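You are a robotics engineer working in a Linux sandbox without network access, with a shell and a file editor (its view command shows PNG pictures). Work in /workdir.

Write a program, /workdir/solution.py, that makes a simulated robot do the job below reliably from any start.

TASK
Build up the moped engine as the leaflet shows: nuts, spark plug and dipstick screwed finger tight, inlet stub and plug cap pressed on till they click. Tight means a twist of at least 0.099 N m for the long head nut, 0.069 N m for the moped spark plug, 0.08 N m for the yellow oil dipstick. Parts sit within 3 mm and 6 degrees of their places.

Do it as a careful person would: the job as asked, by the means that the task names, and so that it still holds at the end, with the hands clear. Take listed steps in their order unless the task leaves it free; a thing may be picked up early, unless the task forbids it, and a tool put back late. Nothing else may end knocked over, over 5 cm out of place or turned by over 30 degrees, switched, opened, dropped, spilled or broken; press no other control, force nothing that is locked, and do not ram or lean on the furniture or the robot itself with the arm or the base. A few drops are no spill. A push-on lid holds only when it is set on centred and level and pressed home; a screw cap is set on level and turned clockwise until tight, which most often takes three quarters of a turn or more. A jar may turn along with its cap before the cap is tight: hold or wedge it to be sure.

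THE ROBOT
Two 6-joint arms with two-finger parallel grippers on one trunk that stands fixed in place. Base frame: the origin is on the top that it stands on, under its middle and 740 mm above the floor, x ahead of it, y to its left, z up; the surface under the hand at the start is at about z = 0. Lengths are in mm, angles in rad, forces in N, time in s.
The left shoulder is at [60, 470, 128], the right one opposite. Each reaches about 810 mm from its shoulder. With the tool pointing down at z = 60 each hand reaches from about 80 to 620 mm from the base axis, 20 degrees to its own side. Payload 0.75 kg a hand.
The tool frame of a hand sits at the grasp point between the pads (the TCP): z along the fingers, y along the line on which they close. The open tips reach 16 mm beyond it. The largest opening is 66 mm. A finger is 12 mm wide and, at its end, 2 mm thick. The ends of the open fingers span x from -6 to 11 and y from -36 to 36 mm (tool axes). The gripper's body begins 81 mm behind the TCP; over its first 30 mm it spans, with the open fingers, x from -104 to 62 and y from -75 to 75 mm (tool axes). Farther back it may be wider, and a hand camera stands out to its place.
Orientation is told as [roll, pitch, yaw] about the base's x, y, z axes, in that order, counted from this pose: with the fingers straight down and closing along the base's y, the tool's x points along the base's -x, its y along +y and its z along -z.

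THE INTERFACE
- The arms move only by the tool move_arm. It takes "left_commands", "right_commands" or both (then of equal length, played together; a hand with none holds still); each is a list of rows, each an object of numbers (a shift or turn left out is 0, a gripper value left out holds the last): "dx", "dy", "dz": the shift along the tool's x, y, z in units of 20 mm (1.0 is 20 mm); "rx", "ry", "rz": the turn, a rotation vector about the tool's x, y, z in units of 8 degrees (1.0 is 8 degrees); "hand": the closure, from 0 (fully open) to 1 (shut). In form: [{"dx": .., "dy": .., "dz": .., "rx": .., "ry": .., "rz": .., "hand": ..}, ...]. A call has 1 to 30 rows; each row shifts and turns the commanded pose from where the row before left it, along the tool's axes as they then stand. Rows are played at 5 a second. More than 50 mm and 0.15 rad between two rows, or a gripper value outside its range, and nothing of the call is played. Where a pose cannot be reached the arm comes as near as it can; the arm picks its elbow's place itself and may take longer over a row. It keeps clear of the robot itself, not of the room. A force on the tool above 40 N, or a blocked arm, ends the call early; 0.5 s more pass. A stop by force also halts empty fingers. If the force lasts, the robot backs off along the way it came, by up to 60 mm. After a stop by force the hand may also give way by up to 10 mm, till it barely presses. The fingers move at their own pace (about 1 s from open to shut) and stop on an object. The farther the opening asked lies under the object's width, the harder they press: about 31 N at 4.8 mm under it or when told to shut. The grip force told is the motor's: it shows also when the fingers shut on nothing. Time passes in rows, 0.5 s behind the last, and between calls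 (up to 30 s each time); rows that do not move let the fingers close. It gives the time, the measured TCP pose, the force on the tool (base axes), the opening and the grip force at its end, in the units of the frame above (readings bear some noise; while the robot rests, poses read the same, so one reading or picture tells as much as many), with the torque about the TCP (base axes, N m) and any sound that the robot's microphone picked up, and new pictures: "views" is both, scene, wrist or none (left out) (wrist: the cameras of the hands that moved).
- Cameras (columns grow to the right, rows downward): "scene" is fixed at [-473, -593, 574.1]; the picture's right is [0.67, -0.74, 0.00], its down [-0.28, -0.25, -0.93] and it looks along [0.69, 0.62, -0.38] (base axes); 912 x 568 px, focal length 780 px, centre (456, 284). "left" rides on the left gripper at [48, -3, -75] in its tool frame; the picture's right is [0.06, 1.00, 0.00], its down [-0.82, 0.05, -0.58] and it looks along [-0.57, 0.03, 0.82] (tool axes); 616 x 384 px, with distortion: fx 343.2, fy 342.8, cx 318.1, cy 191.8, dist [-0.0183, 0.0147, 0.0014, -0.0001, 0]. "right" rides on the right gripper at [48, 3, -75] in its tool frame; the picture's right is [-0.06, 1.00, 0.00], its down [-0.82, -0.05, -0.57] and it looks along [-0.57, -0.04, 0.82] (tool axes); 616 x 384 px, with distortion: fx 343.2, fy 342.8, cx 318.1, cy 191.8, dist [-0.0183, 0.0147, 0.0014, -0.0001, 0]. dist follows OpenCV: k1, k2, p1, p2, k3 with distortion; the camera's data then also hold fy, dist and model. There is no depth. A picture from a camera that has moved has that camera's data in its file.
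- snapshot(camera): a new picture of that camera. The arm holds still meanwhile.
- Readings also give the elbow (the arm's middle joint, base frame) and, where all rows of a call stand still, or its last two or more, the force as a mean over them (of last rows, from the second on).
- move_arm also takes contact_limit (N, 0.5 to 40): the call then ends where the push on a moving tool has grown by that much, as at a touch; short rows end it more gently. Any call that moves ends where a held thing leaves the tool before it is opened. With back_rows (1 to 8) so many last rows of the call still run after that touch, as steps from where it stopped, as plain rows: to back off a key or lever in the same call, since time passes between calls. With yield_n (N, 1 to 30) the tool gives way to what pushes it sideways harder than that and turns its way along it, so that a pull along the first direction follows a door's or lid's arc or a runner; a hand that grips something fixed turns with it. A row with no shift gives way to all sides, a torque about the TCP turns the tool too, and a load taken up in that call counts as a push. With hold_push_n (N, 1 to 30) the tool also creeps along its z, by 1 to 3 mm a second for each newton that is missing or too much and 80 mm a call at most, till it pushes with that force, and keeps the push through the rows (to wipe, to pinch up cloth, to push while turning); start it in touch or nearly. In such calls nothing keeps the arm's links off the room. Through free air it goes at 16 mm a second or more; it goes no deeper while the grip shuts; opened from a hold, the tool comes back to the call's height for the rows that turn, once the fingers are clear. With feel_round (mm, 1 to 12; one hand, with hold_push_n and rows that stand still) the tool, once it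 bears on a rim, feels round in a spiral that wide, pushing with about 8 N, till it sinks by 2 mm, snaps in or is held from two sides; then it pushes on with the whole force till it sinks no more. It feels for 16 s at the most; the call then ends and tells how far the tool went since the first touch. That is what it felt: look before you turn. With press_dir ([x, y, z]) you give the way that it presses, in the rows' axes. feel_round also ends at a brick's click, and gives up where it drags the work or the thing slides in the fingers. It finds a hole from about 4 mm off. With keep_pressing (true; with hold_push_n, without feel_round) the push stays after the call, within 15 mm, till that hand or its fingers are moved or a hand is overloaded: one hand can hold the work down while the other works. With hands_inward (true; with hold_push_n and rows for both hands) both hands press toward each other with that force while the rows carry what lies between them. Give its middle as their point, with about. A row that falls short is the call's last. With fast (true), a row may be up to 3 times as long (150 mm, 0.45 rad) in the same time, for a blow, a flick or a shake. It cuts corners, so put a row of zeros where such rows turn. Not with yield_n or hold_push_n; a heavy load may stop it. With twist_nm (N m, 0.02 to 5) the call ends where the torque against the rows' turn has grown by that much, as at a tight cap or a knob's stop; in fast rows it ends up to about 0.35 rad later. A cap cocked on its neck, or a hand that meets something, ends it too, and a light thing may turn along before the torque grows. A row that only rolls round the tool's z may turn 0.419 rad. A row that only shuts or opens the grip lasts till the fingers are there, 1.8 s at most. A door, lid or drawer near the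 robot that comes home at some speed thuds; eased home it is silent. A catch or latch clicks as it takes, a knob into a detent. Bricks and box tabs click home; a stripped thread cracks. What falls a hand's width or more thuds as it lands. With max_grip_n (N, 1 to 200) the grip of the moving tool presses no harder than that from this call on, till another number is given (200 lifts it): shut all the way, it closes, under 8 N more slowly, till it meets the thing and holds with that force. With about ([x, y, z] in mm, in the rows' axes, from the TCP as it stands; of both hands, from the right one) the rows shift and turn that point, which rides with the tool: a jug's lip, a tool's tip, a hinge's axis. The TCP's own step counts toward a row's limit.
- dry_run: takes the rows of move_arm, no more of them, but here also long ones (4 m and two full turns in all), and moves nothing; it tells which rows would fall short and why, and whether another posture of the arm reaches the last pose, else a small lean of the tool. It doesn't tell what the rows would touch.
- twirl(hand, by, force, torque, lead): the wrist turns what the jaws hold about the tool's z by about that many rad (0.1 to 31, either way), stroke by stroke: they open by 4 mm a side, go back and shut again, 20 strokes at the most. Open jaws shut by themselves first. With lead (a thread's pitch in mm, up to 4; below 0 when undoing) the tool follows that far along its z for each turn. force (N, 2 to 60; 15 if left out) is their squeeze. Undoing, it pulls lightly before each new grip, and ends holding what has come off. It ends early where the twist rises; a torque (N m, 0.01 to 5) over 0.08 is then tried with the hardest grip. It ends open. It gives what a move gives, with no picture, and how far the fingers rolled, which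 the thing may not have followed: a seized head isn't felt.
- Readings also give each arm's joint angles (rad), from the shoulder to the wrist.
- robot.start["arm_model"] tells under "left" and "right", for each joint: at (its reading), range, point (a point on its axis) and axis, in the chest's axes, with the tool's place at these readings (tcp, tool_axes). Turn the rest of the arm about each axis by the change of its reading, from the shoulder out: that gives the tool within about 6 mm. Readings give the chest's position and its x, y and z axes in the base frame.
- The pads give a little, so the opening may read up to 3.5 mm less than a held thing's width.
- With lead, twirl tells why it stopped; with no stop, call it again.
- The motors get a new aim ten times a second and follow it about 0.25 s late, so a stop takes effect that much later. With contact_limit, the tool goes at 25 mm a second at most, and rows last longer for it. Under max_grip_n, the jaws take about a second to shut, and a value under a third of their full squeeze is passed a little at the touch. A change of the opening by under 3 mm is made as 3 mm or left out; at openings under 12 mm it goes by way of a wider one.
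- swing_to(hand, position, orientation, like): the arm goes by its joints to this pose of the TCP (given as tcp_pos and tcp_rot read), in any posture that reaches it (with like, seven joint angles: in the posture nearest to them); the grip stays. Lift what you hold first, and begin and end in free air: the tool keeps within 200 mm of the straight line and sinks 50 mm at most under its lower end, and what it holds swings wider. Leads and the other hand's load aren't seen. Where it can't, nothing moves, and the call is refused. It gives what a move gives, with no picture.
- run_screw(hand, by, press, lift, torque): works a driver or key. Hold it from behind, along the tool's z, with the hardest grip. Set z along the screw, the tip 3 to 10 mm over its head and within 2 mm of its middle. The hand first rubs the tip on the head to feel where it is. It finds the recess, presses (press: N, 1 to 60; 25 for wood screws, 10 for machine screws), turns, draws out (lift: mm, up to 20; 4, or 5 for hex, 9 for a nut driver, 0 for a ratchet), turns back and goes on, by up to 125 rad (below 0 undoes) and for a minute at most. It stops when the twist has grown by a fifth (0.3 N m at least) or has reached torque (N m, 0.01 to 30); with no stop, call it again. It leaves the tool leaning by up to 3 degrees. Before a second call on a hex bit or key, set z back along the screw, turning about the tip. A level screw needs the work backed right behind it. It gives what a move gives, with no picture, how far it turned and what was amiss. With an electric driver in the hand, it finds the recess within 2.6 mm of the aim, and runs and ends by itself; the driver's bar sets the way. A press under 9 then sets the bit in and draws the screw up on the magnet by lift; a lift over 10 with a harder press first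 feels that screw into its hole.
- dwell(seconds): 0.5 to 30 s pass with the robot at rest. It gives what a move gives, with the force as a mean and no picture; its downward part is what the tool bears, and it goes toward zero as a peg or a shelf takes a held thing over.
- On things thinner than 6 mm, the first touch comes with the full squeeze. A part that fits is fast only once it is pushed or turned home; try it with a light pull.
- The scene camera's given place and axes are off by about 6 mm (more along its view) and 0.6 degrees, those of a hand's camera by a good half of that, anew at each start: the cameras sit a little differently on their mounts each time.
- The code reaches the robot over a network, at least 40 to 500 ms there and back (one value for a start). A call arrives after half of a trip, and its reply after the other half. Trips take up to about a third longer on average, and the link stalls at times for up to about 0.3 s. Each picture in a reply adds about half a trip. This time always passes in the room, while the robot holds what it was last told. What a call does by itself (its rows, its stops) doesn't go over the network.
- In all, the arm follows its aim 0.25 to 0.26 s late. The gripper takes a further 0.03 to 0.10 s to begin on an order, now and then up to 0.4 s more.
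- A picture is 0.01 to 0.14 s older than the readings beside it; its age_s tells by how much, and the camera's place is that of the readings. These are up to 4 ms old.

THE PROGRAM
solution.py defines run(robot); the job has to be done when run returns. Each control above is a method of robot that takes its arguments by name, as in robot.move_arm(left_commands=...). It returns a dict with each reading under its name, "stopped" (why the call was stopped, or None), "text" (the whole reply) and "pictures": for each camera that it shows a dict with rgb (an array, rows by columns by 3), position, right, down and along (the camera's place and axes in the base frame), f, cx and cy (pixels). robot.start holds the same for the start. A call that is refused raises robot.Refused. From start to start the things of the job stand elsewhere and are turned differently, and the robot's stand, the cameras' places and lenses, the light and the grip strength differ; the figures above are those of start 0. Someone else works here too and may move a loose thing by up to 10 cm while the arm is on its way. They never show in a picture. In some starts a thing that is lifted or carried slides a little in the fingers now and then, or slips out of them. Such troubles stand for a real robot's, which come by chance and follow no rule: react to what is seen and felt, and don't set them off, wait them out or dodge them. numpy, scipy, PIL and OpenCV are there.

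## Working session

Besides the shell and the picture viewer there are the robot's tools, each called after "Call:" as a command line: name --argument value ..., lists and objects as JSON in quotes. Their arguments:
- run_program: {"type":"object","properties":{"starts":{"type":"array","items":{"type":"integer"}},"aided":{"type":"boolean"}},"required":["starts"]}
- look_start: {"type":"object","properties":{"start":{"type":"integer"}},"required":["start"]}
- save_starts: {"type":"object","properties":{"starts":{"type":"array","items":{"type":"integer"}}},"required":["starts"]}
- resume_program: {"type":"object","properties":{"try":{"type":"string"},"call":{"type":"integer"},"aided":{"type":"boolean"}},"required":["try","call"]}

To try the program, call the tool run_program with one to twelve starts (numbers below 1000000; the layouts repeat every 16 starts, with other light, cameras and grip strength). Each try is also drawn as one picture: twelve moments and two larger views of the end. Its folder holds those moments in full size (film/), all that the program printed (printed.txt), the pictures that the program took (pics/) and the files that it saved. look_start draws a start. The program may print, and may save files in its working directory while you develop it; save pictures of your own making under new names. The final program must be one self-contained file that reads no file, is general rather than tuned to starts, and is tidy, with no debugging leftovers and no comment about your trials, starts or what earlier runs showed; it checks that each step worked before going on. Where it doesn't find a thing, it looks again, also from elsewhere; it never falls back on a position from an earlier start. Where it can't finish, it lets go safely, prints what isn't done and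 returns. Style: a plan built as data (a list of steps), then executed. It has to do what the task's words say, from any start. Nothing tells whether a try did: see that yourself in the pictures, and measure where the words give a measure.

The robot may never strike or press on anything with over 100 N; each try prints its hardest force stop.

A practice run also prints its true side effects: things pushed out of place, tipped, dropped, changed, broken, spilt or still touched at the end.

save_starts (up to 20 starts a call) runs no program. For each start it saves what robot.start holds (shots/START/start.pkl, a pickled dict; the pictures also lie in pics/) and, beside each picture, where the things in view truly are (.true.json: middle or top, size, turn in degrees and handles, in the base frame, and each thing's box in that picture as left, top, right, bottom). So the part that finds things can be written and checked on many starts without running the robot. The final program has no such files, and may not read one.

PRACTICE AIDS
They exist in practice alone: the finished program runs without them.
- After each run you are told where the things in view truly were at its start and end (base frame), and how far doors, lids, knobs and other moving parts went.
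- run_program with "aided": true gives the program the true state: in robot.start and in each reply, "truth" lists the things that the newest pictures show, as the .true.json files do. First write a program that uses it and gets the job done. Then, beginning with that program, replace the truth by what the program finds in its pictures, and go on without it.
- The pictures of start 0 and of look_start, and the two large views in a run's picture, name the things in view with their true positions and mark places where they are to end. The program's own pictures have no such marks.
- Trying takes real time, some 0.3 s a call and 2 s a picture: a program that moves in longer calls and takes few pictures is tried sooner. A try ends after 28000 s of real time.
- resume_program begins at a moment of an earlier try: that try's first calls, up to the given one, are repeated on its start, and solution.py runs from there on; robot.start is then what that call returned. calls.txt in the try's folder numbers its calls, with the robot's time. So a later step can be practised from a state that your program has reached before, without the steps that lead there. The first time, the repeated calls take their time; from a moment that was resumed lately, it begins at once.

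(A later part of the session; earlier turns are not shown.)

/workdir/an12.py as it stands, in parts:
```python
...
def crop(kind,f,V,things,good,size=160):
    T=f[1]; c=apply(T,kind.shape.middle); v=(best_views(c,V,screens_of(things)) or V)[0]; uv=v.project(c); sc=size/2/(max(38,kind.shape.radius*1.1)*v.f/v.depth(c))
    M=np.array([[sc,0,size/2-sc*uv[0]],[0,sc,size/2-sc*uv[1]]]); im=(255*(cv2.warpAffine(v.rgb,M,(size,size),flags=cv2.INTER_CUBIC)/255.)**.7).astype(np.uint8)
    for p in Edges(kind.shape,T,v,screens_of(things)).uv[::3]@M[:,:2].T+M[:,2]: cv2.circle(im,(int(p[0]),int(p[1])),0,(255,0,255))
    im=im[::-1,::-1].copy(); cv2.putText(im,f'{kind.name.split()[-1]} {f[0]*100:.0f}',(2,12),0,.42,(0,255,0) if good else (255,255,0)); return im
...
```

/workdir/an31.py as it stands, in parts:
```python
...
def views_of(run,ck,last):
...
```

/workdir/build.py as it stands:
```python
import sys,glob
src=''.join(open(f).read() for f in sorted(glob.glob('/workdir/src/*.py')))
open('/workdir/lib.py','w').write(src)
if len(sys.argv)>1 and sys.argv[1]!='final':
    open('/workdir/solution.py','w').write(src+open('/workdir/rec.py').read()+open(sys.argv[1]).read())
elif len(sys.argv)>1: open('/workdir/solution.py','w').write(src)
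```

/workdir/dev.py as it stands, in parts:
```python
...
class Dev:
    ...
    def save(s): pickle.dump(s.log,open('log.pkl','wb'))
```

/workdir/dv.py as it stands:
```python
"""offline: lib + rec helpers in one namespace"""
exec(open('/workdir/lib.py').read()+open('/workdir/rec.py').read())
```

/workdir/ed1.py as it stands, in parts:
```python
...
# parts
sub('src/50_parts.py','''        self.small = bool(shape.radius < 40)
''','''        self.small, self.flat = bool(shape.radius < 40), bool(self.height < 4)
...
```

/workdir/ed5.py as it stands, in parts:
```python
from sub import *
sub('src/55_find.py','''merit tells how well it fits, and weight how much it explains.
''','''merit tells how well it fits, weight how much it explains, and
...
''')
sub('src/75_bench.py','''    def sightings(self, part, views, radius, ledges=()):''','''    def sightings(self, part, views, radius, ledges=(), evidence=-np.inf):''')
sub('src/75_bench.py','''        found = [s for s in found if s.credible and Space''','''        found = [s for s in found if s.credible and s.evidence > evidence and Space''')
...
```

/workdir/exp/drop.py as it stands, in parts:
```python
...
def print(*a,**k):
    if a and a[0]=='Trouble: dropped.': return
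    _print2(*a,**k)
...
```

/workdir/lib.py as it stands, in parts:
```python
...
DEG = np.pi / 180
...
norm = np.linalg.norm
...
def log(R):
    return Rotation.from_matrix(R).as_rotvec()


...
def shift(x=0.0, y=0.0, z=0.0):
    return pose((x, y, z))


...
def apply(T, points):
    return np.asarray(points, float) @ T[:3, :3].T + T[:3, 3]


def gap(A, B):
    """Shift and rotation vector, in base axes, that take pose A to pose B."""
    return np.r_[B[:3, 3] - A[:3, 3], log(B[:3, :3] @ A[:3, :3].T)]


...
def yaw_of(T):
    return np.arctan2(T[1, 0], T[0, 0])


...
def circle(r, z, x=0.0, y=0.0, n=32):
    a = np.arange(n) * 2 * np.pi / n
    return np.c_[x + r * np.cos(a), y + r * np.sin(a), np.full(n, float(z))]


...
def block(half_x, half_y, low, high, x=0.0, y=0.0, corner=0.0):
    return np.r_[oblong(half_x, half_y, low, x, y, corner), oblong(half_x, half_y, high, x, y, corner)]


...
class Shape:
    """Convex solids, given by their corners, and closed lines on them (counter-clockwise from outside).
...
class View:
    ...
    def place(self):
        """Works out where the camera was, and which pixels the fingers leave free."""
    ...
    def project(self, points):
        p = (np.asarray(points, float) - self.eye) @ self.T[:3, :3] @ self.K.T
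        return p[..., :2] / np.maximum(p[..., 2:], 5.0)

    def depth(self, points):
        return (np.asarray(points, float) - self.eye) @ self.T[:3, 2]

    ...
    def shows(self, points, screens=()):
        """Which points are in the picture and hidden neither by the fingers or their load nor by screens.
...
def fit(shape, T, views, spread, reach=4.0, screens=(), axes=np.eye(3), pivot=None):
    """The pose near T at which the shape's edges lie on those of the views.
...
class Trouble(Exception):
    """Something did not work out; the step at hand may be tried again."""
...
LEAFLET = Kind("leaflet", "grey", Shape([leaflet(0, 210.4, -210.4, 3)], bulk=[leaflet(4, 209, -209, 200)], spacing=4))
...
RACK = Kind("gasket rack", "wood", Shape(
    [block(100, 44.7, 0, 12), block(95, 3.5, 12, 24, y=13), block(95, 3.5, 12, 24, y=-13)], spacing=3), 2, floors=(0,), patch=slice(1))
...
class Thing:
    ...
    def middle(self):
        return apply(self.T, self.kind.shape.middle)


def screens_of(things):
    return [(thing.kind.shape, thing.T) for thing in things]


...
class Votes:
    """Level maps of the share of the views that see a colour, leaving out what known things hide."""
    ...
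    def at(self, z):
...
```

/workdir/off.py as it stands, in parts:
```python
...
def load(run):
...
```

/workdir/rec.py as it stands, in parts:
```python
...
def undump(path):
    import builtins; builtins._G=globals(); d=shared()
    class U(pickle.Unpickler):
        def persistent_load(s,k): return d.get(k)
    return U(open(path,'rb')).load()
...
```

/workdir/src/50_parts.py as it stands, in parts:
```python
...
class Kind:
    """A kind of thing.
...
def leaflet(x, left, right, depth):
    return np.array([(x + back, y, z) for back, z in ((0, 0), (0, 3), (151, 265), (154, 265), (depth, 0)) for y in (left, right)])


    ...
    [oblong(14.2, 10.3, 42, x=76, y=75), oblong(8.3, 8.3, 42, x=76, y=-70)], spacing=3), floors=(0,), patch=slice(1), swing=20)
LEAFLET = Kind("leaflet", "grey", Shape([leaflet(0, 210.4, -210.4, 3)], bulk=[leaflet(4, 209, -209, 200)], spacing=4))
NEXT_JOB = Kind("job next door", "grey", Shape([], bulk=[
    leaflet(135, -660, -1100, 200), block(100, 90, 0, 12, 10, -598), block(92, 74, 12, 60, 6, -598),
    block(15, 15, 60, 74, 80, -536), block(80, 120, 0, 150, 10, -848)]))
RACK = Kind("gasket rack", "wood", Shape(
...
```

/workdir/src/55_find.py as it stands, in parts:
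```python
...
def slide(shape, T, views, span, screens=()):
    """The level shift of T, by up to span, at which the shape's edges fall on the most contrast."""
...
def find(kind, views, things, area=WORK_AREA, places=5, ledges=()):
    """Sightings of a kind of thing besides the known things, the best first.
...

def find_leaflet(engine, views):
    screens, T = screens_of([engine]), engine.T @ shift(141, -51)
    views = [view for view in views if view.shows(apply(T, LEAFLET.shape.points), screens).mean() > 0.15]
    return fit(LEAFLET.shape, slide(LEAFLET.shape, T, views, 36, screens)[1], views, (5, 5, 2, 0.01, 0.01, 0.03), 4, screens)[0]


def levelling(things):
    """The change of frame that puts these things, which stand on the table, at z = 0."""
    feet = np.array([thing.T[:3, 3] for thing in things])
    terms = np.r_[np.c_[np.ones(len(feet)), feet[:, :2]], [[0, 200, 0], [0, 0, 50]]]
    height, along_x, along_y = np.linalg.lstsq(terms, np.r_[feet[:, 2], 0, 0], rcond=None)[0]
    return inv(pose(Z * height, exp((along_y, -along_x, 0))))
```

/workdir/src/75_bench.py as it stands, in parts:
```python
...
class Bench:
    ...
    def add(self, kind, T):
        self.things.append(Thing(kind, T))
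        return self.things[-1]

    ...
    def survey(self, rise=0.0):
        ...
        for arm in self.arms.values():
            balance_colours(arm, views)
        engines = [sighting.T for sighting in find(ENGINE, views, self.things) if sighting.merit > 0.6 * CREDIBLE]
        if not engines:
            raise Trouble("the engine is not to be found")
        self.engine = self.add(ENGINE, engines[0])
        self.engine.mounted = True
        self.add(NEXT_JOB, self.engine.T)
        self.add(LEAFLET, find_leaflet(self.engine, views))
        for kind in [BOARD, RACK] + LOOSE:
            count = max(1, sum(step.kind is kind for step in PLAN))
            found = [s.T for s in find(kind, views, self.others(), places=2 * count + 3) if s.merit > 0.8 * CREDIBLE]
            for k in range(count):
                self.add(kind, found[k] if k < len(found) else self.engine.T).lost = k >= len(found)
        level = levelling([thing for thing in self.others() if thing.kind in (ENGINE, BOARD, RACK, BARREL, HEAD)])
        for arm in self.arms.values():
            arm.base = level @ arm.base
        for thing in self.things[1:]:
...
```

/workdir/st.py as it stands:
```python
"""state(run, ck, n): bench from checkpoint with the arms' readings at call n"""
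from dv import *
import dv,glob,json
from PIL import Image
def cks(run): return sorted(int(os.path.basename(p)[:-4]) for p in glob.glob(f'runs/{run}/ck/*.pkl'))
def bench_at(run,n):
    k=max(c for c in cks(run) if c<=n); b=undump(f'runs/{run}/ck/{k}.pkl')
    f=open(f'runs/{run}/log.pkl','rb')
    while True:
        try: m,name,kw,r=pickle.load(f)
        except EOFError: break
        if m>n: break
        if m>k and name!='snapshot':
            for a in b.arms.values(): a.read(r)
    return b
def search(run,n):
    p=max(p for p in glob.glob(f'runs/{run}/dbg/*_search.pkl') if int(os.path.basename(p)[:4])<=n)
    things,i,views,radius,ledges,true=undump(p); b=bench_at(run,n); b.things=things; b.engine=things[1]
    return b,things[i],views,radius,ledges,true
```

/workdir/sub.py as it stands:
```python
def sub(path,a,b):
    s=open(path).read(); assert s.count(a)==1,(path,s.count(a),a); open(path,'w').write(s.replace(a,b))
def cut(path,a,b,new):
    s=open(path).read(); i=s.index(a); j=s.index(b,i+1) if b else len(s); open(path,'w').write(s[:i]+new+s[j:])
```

View /tmp/m.png

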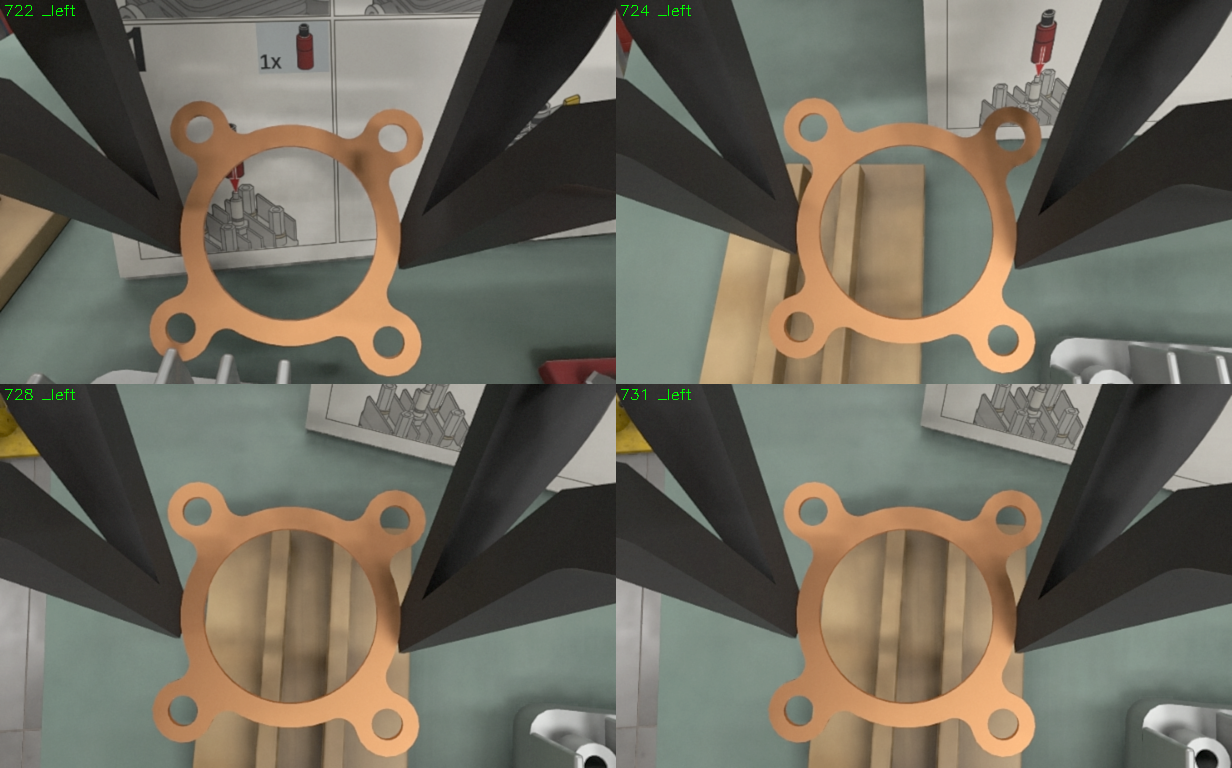

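```bash
cd /workdir && cat > an68.py <<'E'
from st import *
b=bench_at('039_start25',722); arm=b.arms['left']; L=next(t for t in b.things if t.kind is LEAFLET); R=next(t for t in b.things if t.kind is RACK)
ims=[]
for n in (722,724,728):
    p=sorted(glob.glob(f'runs/039_start25/dbg/{n+2*(n==724)+5*(n==728):04d}_*.pkl'))[0]; v=undump(p)[2][0]; v=copy(v); v.place()
    im=v.rgb.copy()
    for t,c in ((L,(255,0,255)),(R,(0,255,0))):
        P=apply(t.T,t.kind.shape.points); P=P[v.depth(P)>20]
        for u in v.project(P): 
            if abs(u).max()<2000: cv2.circle(im,(int(u[0]),int(u[1])),1,c,-1)
    ims.append(cv2.resize(im[::-1,::-1],(410,256))); print(v.eye.round())
cv2.imwrite('/tmp/m.png',np.hstack(ims)[:,:,::-1])
E
python3 an68.py
```

```text
[321. 360. 125.]
[379. 460. 162.]
[407. 511. 164.]
```

View /tmp/m.png

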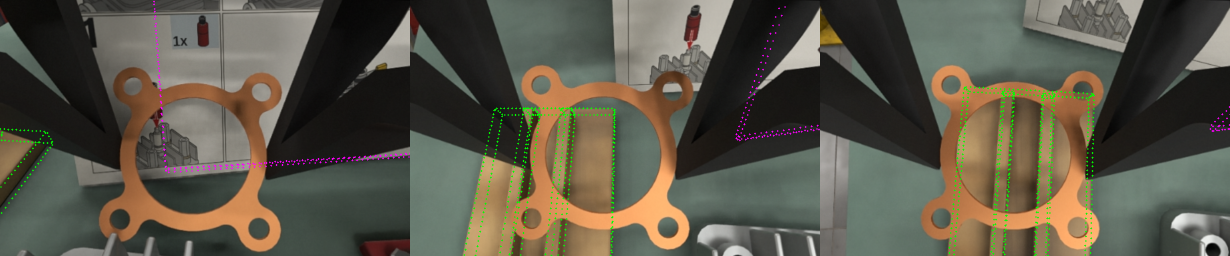

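```bash
cd /workdir && head -c 900 runs/039_start25/printed.txt; python3 - <<'E'
from PIL import Image
import glob
f=sorted(glob.glob('/workdir/runs/039_start25/film/*'))
o=Image.new('RGB',(1200,400))
for k,i in enumerate((0,5,6,7,8,9,10,11)):
    o.paste(Image.open(f[i]).crop((0,80,420,360)).resize((300,200)),(k%4*300,k//4*200))
o.save('/tmp/m.png')
E
awk '!/^  #/ && $3=="move_arm"' runs/039_start25/log.txt | python3 -c "
import sys,re
for l in sys.stdin:
    v=re.findall(r'\[([-\d., ]+)\]',l); F=[float(x) for x in v[1].split(',')]; M=[float(x) for x in v[2].split(',')]; n=int(l.split()[0])
    if 690<n<724: print(n,v[0],'|',v[1],'|',v[2])
"
```

```text
[69] Trouble: the reed block sits askew in the fingers.
<103 block@156 <173 [248] Trouble: the inlet stub sits askew in the fingers.
[316] Trouble: the inlet stub does not go in.
[372] Trouble: the inlet stub sits askew in the fingers.
[427] Trouble: the inlet stub sits askew in the fingers.

FAILED inlet stub 448
<487 [512] Trouble: the dipstick does not sit on its seat.
dipstick@586 <602 [626] Trouble: the fingers missed the green base gasket.
gasket@655 barrel@687 <701 [725] Trouble: the left arm was stopped in row 12 (left hand): the force on the tool passed its limit at 40 N (the readings are from after the stop); the commanded pose is now the measured one.
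[729] Trouble: the left arm was stopped in row 8 (left hand): the force on the tool passed its limit at 48 N (the readings are from after the stop); the commanded pose is now the measured one.
[732] Trouble: the left arm was stop691 402.5, 544.8, 118.1 | -2.5, -1.0, 0.1 | 0.02, 0.02, 0.04
692 402.8, 545.2, 118.4 | -0.7, -0.1, -0.6 | 0.05, 0.07, 0.03
694 418.0, 513.3, 68.9 | 0.5, -0.2, 0.7 | -0.02, 0.05, -0.08
695 419.0, 512.8, 51.6 | 1.5, -0.5, 1.6 | -0.04, 0.07, -0.05
696 417.6, 513.9, 37.5 | 0.6, 0.0, 0.8 | -0.04, 0.08, -0.04
697 417.7, 513.9, 37.3 | -0.8, 0.5, 6.9 | -0.12, 0.1, -0.01
698 418.4, 514.0, 70.2 | 0.7, 0.8, -1.3 | -0.04, -0.04, 0.03
700 338.5, 314.1, 237.7 | -1.8, 1.9, -0.8 | 0.04, -0.05, -0.08
703 322.8, 323.2, 208.8 | -1.9, 1.0, -1.3 | -0.06, -0.07, 0.0
705 366.0, 361.3, 262.1 | -0.7, -1.3, -0.8 | -0.05, 0.07, 0.03
707 230.4, 350.9, 248.5 | 1.8, -1.0, 1.3 | 0.02, -0.03, 0.01
709 317.2, 474.3, 209.2 | 0.3, -0.4, 1.2 | 0.06, 0.07, 0.04
711 406.3, 344.3, 115.9 | -3.2, 1.8, -0.4 | -0.03, 0.08, -0.02
713 430.0, 361.5, 111.8 | -2.7, 0.2, -1.0 | 0.04, -0.02, 0.04
715 410.2, 388.5, 112.9 | 3.1, -0.8, 0.1 | 0.0, 0.02, -0.06
716 409.8, 388.6, 113.0 | 2.4, 0.4, 0.8 | 0.01, 0.04, -0.08
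718 389.1, 356.4, 64.8 | 2.8, -1.0, -0.6 | -0.01, 0.02, 0.02
719 394.1, 357.0, 47.4 | -1.7, 1.0, -0.1 | 0.03, 0.06, 0.01
720 396.5, 356.5, 33.8 | 0.4, -0.4, 1.1 | 0.02, 0.06, -0.02
721 396.9, 357.7, 33.6 | -0.9, -0.4, 5.5 | 0.17, 0.02, 0.05
722 389.8, 356.2, 65.5 | 1.0, -0.7, -3.4 | -0.01, -0.07, -0.02
```

View /tmp/m.png

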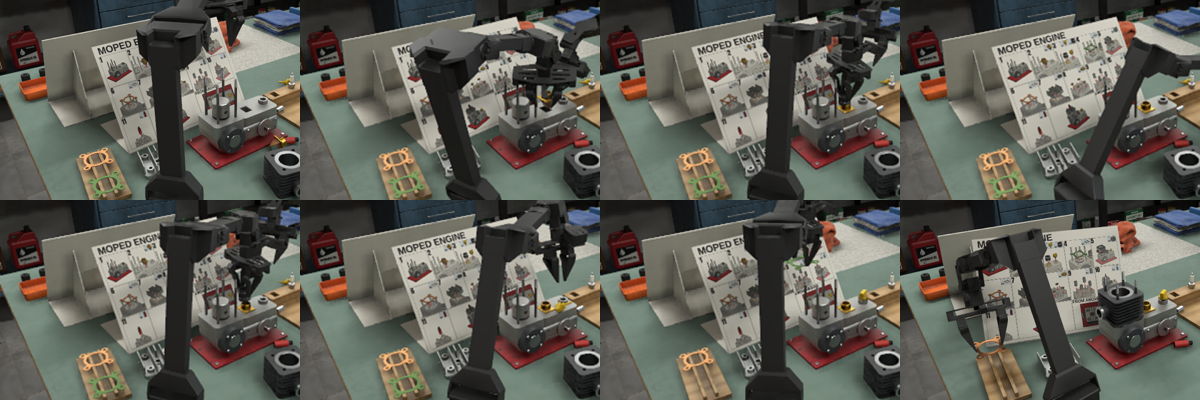

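```bash
cd /workdir && cat > an69.py <<'E'
from st import *
for run in sorted(glob.glob('runs/039_start*')):
    f=open(run+'/log.pkl','rb'); last=None; out=[]
    b=undump(run+'/ck/%d.pkl'%cks(run[5:])[0]); L=next(t for t in b.things if t.kind is LEAFLET)
    while True:
        try: m,name,kw,r=pickle.load(f)
        except EOFError: break
        for t in r.get('truth') or ():
            if t['name']=='engine leaflet':
                c=t['centre']
                if last is None or norm(np.subtract(c,last))>3: out.append((m,[round(x) for x in c],t.get('yaw_deg',t.get('turn')))); last=c
    print(run,'model',L.middle.round(),round(yaw_of(L.T)/DEG,1),'engine',b.engine.T[:2,3].round(),out[:7])
E
python3 an69.py | cut -c1-330
```

```text
runs/039_start24 model [541.  52. 136.] 0.3 engine [295. 104.] [(1, [534, 50, 133], None)]
runs/039_start25 model [524. 169. 133.] 1.6 engine [288. 202.] [(14, [520, 223, 133], None)]
runs/039_start26 model [542.  33. 136.] 0.8 engine [297. 108.] []
runs/039_start27 model [536.  48. 135.] 0.1 engine [289. 103.] []
runs/039_start28 model [539. 152. 136.] 0.9 engine [292. 202.] [(97, [535, 155, 133], None)]
runs/039_start29 model [523.  30. 130.] 0.4 engine [294. 106.] []
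runs/039_start30 model [548. 144. 133.] -0.7 engine [299. 200.] [(84, [534, 150, 133], None)]
runs/039_start31 model [537.  92. 133.] -1.0 engine [299. 149.] []
```

```bash
cd /workdir && cat > an70.py <<'E'
from st import *
import collections
T=collections.defaultdict(list); M=collections.defaultdict(list)
for p in glob.glob('shots/*/pics/*.true.json'):
    d=json.load(open(p)); d=d if isinstance(d,list) else d.get('things',[])
    for t in d:
        if t['name']=='engine leaflet': T[int(p.split('/')[1])%16].append(tuple(round(x) for x in t['centre'][:2]))
for run in sorted(glob.glob('runs/0*_start*')):
    s=int(run.split('start')[1])%16
    if not os.path.exists(run+'/log.pkl'): continue
    f=open(run+'/log.pkl','rb'); got=False
    for _ in range(150):
        try: m,name,kw,r=pickle.load(f)
        except Exception: break
        for t in r.get('truth') or ():
            if t['name']=='engine leaflet' and not got: T[s].append(tuple(round(x) for x in t['centre'][:2])); got=True
    if run>'runs/033' and cks(run[5:]):
        try: b=undump(run+'/ck/%d.pkl'%cks(run[5:])[0])
        except Exception as e: continue
        L=next(t for t in b.things if t.kind is LEAFLET); M[s].append((tuple(int(x) for x in L.middle[:2].round()),tuple(int(x) for x in b.engine.T[:2,3].round())))
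for s in range(16): print(s,'true',sorted(set(T[s]))[:4],'model',[m[0] for m in M[s]],'engine',M[s][0][1] if M[s] else '')
E
python3 an70.py 2>&1| cut -c1-200; ls runs/039_start25/pics | head -3; grep -n "def views_of" -A16 an31.py
```

```text
0 true [] model [(539, 99), (540, 99), (542, 100)] engine (294, 153)
1 true [] model [(534, 67), (534, 66)] engine (293, 110)
2 true [] model [(537, 26), (536, 26)] engine (291, 104)
3 true [(534, 50)] model [(543, 43), (546, 42)] engine (298, 100)
4 true [(534, 50)] model [(540, 53), (539, 53)] engine (294, 105)
5 true [] model [(544, 103), (547, 103)] engine (294, 154)
6 true [] model [(531, 68), (531, 69), (533, 70)] engine (298, 102)
7 true [] model [(536, 158), (535, 158), (537, 159)] engine (288, 205)
8 true [(534, 50)] model [(543, 51), (541, 52), (541, 52), (541, 52)] engine (295, 104)
9 true [(520, 223)] model [(525, 169), (520, 167), (524, 169)] engine (287, 203)
10 true [] model [(546, 34), (545, 34), (542, 33)] engine (298, 108)
11 true [] model [(534, 49), (536, 48)] engine (289, 103)
12 true [(535, 155)] model [(542, 154), (543, 154), (539, 152)] engine (292, 202)
13 true [] model [(540, 34), (541, 34), (541, 34), (523, 30)] engine (294, 106)
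14 true [(534, 150)] model [(547, 145), (547, 146), (547, 145), (548, 144)] engine (299, 201)
15 true [] model [(538, 92), (537, 92), (538, 92), (537, 92)] engine (299, 148)
000_left.json
000_left.png
000_right.json
4:def views_of(run,ck,last):
5-    run='runs/'+run; b=undump(f'{run}/ck/{ck}.pkl')
6-    f=open(run+'/log.pkl','rb'); V={}; files=[p for p in sorted(glob.glob(run+'/pics/*.json'),key=lambda p:int(os.path.basename(p).split('_')[0])) if '/000_' not in p]
7-    for a in b.arms.values(): a.load=None
8-    while True:
9-        try: n,name,kw,r=pickle.load(f)
10-        except EOFError: break
11-        if n>last: break
12-        if name!='snapshot':
13-            for a in b.arms.values(): a.read(r)
14-        for h,a in b.arms.items():
15-            if kw.get('camera')==h or kw.get('views')=='wrist' and h+'_commands' in kw:
16-                p=files.pop(0); assert h in p
17-                pic=json.load(open(p)); pic['rgb']=np.array(Image.open(p[:-4]+'png').convert('RGB'))
18-                a.q=joints_near(h,camera_pose(pic)@inv(a.told_mount),a.q); v=V[n]=View(a,pic); v.n=n; v.age=pic.get('age_s')
19-    return b,V
20-if __name__=='__main__':
```

```bash
cd /workdir && cat > an71.py <<'E'
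from an31 import *
import sys
rows=[]
for run in sys.argv[1:]:
    ck=min(int(os.path.basename(p)[:-4]) for p in glob.glob(f'runs/{run}/ck/*.pkl')); b,V=views_of(run,ck,ck)
    L=next(t for t in b.things if t.kind is LEAFLET); screens=screens_of([b.engine])
    vs=sorted(V.values(),key=lambda v:-v.shows(apply(L.T,LEAFLET.shape.points),screens).mean())[:5]; ims=[]
    for v in vs:
        im=v.rgb.copy(); P=apply(L.T,L.kind.shape.points); P=P[v.depth(P)>20]
        for u in v.project(P):
            if abs(u).max()<2000: cv2.circle(im,(int(u[0]),int(u[1])),2,(255,0,255),-1)
        im=cv2.resize(im[::-1,::-1],(256,160),interpolation=cv2.INTER_AREA); cv2.putText(im,f'{v.n} {v.shows(apply(L.T,LEAFLET.shape.points),screens).mean():.2f}',(2,12),0,.45,(0,255,0)); ims.append(im)
    rows.append(np.hstack(ims))
cv2.imwrite('/tmp/m.png',np.vstack(rows)[:,:,::-1])
E
python3 an71.py 039_start25 039_start26 039_start30
```

```text
(no output)
```

View /tmp/m.png

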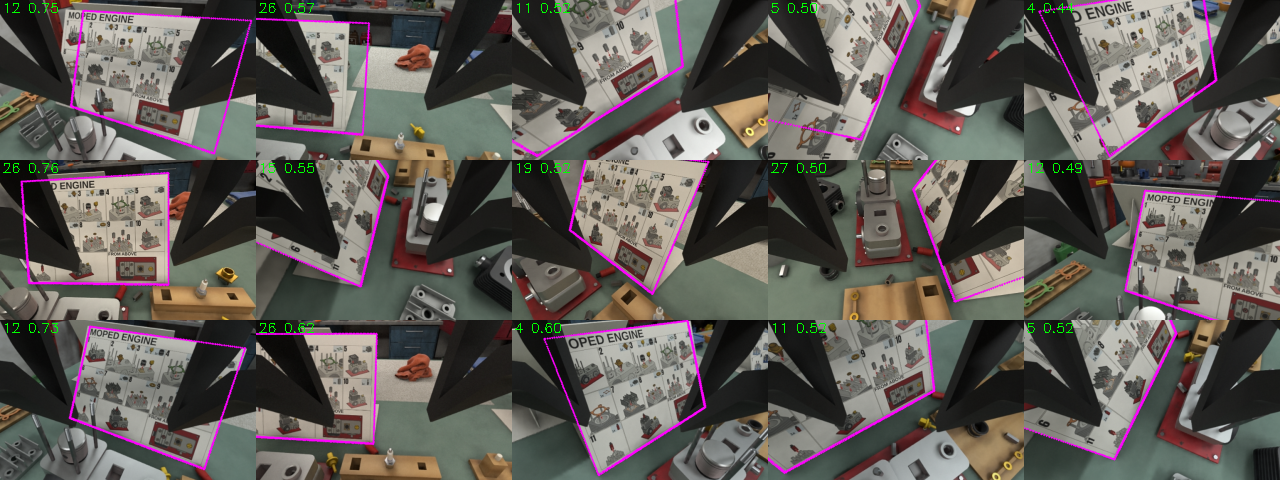

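```bash
cd /workdir && cat runs/03[3-9]*/log.txt | grep -o "(row [0-9]*: [^;]*;" | sed 's/[0-9]\+/N/g' | sort | uniq -c | sort -rn | head -8; cat > ed8.py <<'E'
from sub import *
sub('src/55_find.py','''    return fit(LEAFLET.shape, slide(LEAFLET.shape, T, views, 36, screens)[1], views, (5, 5, 2, 0.01, 0.01, 0.03), 4, screens)[0]
''','''    fits = [fit(LEAFLET.shape, slide(LEAFLET.shape, T @ shift(y=y), views, 36, screens)[1], views, (5, 5, 2, 0.01, 0.01, 0.03), 4, screens)
            for y in range(-100, 151, 50)]
    return max(fits, key=lambda result: result[1])[0]
''')
E
python3 ed8.py; python3 build.py; cat > an72.py <<'E'
from an31 import *
import sys
for run in sys.argv[1:]:
    ck=min(int(os.path.basename(p)[:-4]) for p in glob.glob(f'runs/{run}/ck/*.pkl')); b,V=views_of(run,ck,ck)
    L=next(t for t in b.things if t.kind is LEAFLET); screens,T=screens_of([b.engine]),b.engine.T@shift(141,-51)
    views=[v for v in V.values() if v.shows(apply(T,LEAFLET.shape.points),screens).mean()>0.15]; t=time.time()
    fits=[fit(LEAFLET.shape,slide(LEAFLET.shape,T@shift(y=y),views,36,screens)[1],views,(5,5,2,.01,.01,.03),4,screens) for y in range(-100,151,50)]
    print(run,L.middle[:2].round(),' '.join(f'({m[0]:.0f},{m[1]:.0f}) {q:.2f}' for T,q,n in fits for m in [apply(T,LEAFLET.shape.middle)]),f'{time.time()-t:.0f}s',flush=True)
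E
OMP_NUM_THREADS=1 python3 an72.py 039_start{24,25,26,27,28,29,30,31} 038_start{16,17,18,19,20,21,22,23}
```

```text
   4464 (row N: joint N at its end (N is at the shoulder);
   1499 (row N: joint N, N at its end (N is at the shoulder);
    361 (row N: the arm would meet the robot's body;
    153 (row N: the arm would meet the other arm;
    140 (row N: joint N, N, N at its end (N is at the shoulder);
      7 (row N: the arm is stretched;
      3 (row N: the arm can't take that pose from this posture;
039_start24 [541.  52.] (544,-39) 0.63 (544,41) 0.67 (541,52) 0.72 (544,85) 0.57 (543,142) 0.54 (543,200) 0.54 7s
039_start25 [524. 169.] (527,48) 0.33 (528,75) 0.31 (524,169) 0.34 (530,220) 0.48 (530,221) 0.48 (522,312) 0.52 6s
039_start26 [542.  33.] (547,-13) 0.59 (542,34) 0.75 (542,34) 0.74 (544,122) 0.47 (544,154) 0.49 (543,206) 0.52 9s
039_start27 [536.  48.] (538,-42) 0.64 (538,38) 0.65 (536,48) 0.72 (538,81) 0.58 (538,141) 0.60 (538,196) 0.55 7s
039_start28 [539. 152.] (544,64) 0.53 (544,104) 0.52 (539,152) 0.75 (543,186) 0.61 (538,245) 0.60 (537,300) 0.60 7s
039_start29 [523.  30.] (512,-44) 0.30 (522,5) 0.33 (523,30) 0.29 (528,143) 0.33 (527,143) 0.33 (513,204) 0.38 7s
039_start30 [548. 144.] (548,53) 0.58 (549,131) 0.59 (548,144) 0.72 (549,181) 0.63 (549,235) 0.61 (550,291) 0.63 7s
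039_start31 [537.  92.] (540,1) 0.62 (540,41) 0.57 (537,92) 0.66 (542,125) 0.65 (542,204) 0.63 (543,240) 0.64 8s
038_start16 [542. 100.] (543,8) 0.62 (543,90) 0.63 (542,100) 0.68 (543,133) 0.63 (544,173) 0.56 (544,247) 0.59 8s
038_start17 [534.  66.] (539,-24) 0.63 (539,20) 0.61 (534,66) 0.67 (537,78) 0.61 (535,160) 0.55 (534,215) 0.51 9s
038_start18 [536.  26.] (538,-65) 0.63 (536,26) 0.69 (536,26) 0.69 (537,116) 0.52 (538,174) 0.52 (538,174) 0.52 7s
038_start19 [546.  42.] (545,-49) 0.62 (547,31) 0.64 (546,42) 0.69 (548,76) 0.59 (548,135) 0.59 (549,190) 0.57 8s
038_start20 [539.  53.] (544,-37) 0.61 (544,42) 0.62 (539,53) 0.72 (544,87) 0.57 (542,142) 0.52 (543,201) 0.54 8s
038_start21 [547. 103.] (550,11) 0.60 (549,54) 0.56 (547,103) 0.67 (548,135) 0.62 (545,190) 0.54 (546,250) 0.58 7s
038_start22 [533.  70.] (533,-22) 0.63 (533,-22) 0.63 (533,70) 0.65 (533,70) 0.65 (535,162) 0.58 (536,205) 0.57 7s
038_start23 [537. 159.] (537,67) 0.53 (537,115) 0.53 (537,159) 0.70 (538,195) 0.59 (538,254) 0.62 (538,306) 0.61 7s
```

```bash
cd /workdir && cat > an73.py <<'E'
from an31 import *
import sys
ims=[]
for run in sys.argv[1:]:
    ck=min(int(os.path.basename(p)[:-4]) for p in glob.glob(f'runs/{run}/ck/*.pkl')); b,V=views_of(run,ck,ck)
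    x,y=b.engine.T[:2,3]; area=((x+60,x+240),(y-440,y+400))
    m=Votes('table',list(V.values()),[b.engine],area).at(4); g=Votes('grey',list(V.values()),[b.engine],area).at(4)
    im=np.uint8(255*np.dstack([g,m,g]).clip(0,1)).transpose(1,0,2)[::-1,::-1].copy(); cv2.putText(im,run,(2,12),0,.45,(255,255,0)); ims.append(im[:90,:420])
cv2.imwrite('/tmp/m.png',np.vstack([np.hstack(ims[i:i+2]) for i in range(0,len(ims),2)])[:,:,::-1])
E
OMP_NUM_THREADS=1 python3 an73.py 039_start{24,25,26,27,28,29,30,31}
```

```text
(no output)
```

View /tmp/m.png

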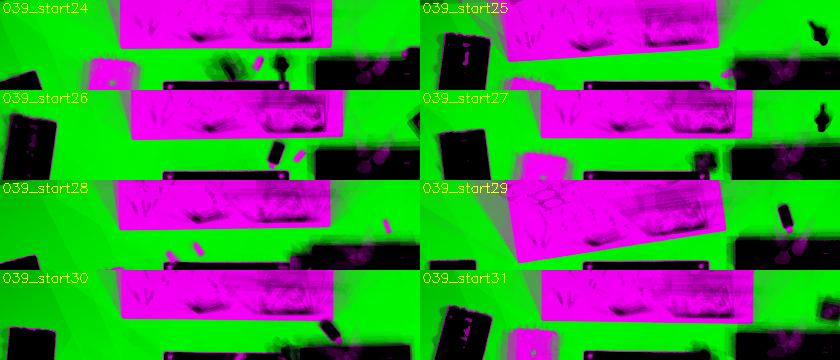

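```bash
cd /workdir && cat > ed9.py <<'E'
from sub import *
cut('src/55_find.py','def find_leaflet','def levelling','')
sub('src/50_parts.py','''LEAFLET = Kind("leaflet", "grey", Shape([leaflet(0, 210.4, -210.4, 3)], bulk=[leaflet(4, 209, -209, 200)], spacing=4))
''','''LEAFLET = Kind("leaflet", "grey", Shape(
    [leaflet(0, 210.4, -210.4, 3)], bulk=[leaflet(4, 209, -209, 200), block(14, 209, 0, 1, x=15)], spacing=4),
    floors=(0,), patch=slice(2, 3), swing=25)
''')
sub('src/75_bench.py','''        self.add(LEAFLET, find_leaflet(self.engine, views))
''','''        behind = self.engine.middle[:2, None] + [(60, 260), (-250, 250)]
        leaflets = find(LEAFLET, views, self.things, behind, places=1)
        if not leaflets:
            raise Trouble("the leaflet is not to be found")
        self.add(LEAFLET, leaflets[0].T)
''')
E
python3 ed9.py; python3 build.py; cat > an72.py <<'E'
from an31 import *
import sys
for run in sys.argv[1:]:
    ck=min(int(os.path.basename(p)[:-4]) for p in glob.glob(f'runs/{run}/ck/*.pkl')); b,V=views_of(run,ck,ck)
    L=next(t for t in b.things if t.kind is LEAFLET); t=time.time(); views=list(V.values())
    s=find(LEAFLET,views,b.things[:3],b.engine.middle[:2,None]+[(60,260),(-250,250)],places=1)[0]
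    q=fit(LEAFLET.shape,s.T,views,(5,5,2,.01,.01,.03),3,screens_of([b.engine]))
    print(run,'old',L.middle[:2].round(),'new',s.middle.round(),(gap(np.eye(4),s.T)[3:]/DEG).round(1),f'{s.merit:.2f} all views {q[1]:.2f}',apply(q[0],LEAFLET.shape.middle).round(),f'{time.time()-t:.0f}s',flush=True)
E
(OMP_NUM_THREADS=1 python3 an72.py 039_start{24,25,26,27,28,29,30,31} > /tmp/a.txt 2>&1 & OMP_NUM_THREADS=1 python3 an72.py 038_start{16,17,18,19,20,21,22,23} 037_start{9,13} > /tmp/b.txt 2>&1; wait); cat /tmp/a.txt /tmp/b.txt | cut -c1-160
```

```text
039_start24 old [541.  52.] new [543.  52. 133.] [0.1 1.4 0.3] 0.57 all views 0.72 [544.  52. 133.] 2s
039_start25 old [524. 169.] new [523. 222. 133.] [-0.4  1.8  3.7] 0.58 all views 0.73 [524. 223. 133.] 2s
039_start26 old [542.  33.] new [546.  33. 133.] [0.1 2.  0.8] 0.62 all views 0.73 [546.  33. 133.] 2s
039_start27 old [536.  48.] new [534.  49. 137.] [ 0.1  0.2 -0. ] 0.64 all views 0.74 [535.  49. 137.] 2s
039_start28 old [539. 152.] new [539. 152. 136.] [-0.   0.3  0.9] 0.67 all views 0.75 [539. 152. 136.] 1s
039_start29 old [523.  30.] new [503. 118. 133.] [-0.7  1.3  8.9] 0.59 all views 0.62 [504. 118. 133.] 2s
039_start30 old [548. 144.] new [543. 144. 133.] [-0.1 -0.6 -0.7] 0.55 all views 0.68 [547. 144. 133.] 2s
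039_start31 old [537.  92.] new [536.  92. 133.] [-0.1 -0.5 -0.9] 0.53 all views 0.65 [536.  92. 133.] 2s
038_start16 old [542. 100.] new [538.  99. 133.] [-0.2 -0.4 -0.1] 0.54 all views 0.65 [541. 100. 133.] 2s
038_start17 old [534.  66.] new [537.  66. 131.] [0.2 2.6 1.4] 0.64 all views 0.69 [538.  66. 131.] 2s
038_start18 old [536.  26.] new [537.  26. 133.] [0.1 1.8 0.3] 0.62 all views 0.68 [538.  26. 133.] 2s
038_start19 old [546.  42.] new [542.  42. 134.] [-0.3 -0.7 -0.9] 0.49 all views 0.65 [545.  42. 133.] 2s
038_start20 old [539.  53.] new [539.  53. 137.] [-0.1  0.3  0.3] 0.62 all views 0.72 [539.  53. 137.] 2s
038_start21 old [547. 103.] new [543. 102. 134.] [-0.1 -0.5  0.8] 0.53 all views 0.68 [545. 102. 136.] 2s
038_start22 old [533.  70.] new [535.  69. 133.] [ 0.   2.4 -0.7] 0.58 all views 0.67 [535.  69. 133.] 2s
038_start23 old [537. 159.] new [538. 159. 133.] [-0.1  2.4 -0.2] 0.62 all views 0.69 [538. 159. 133.] 1s
037_start9 old [520. 167.] new [523. 222. 133.] [-0.1  2.6  3.9] 0.67 all views 0.71 [523. 223. 133.] 1s
037_start13 old [541.  34.] new [503. 118. 133.] [-0.8  1.6  8.9] 0.58 all views 0.62 [504. 118. 132.] 2s
```

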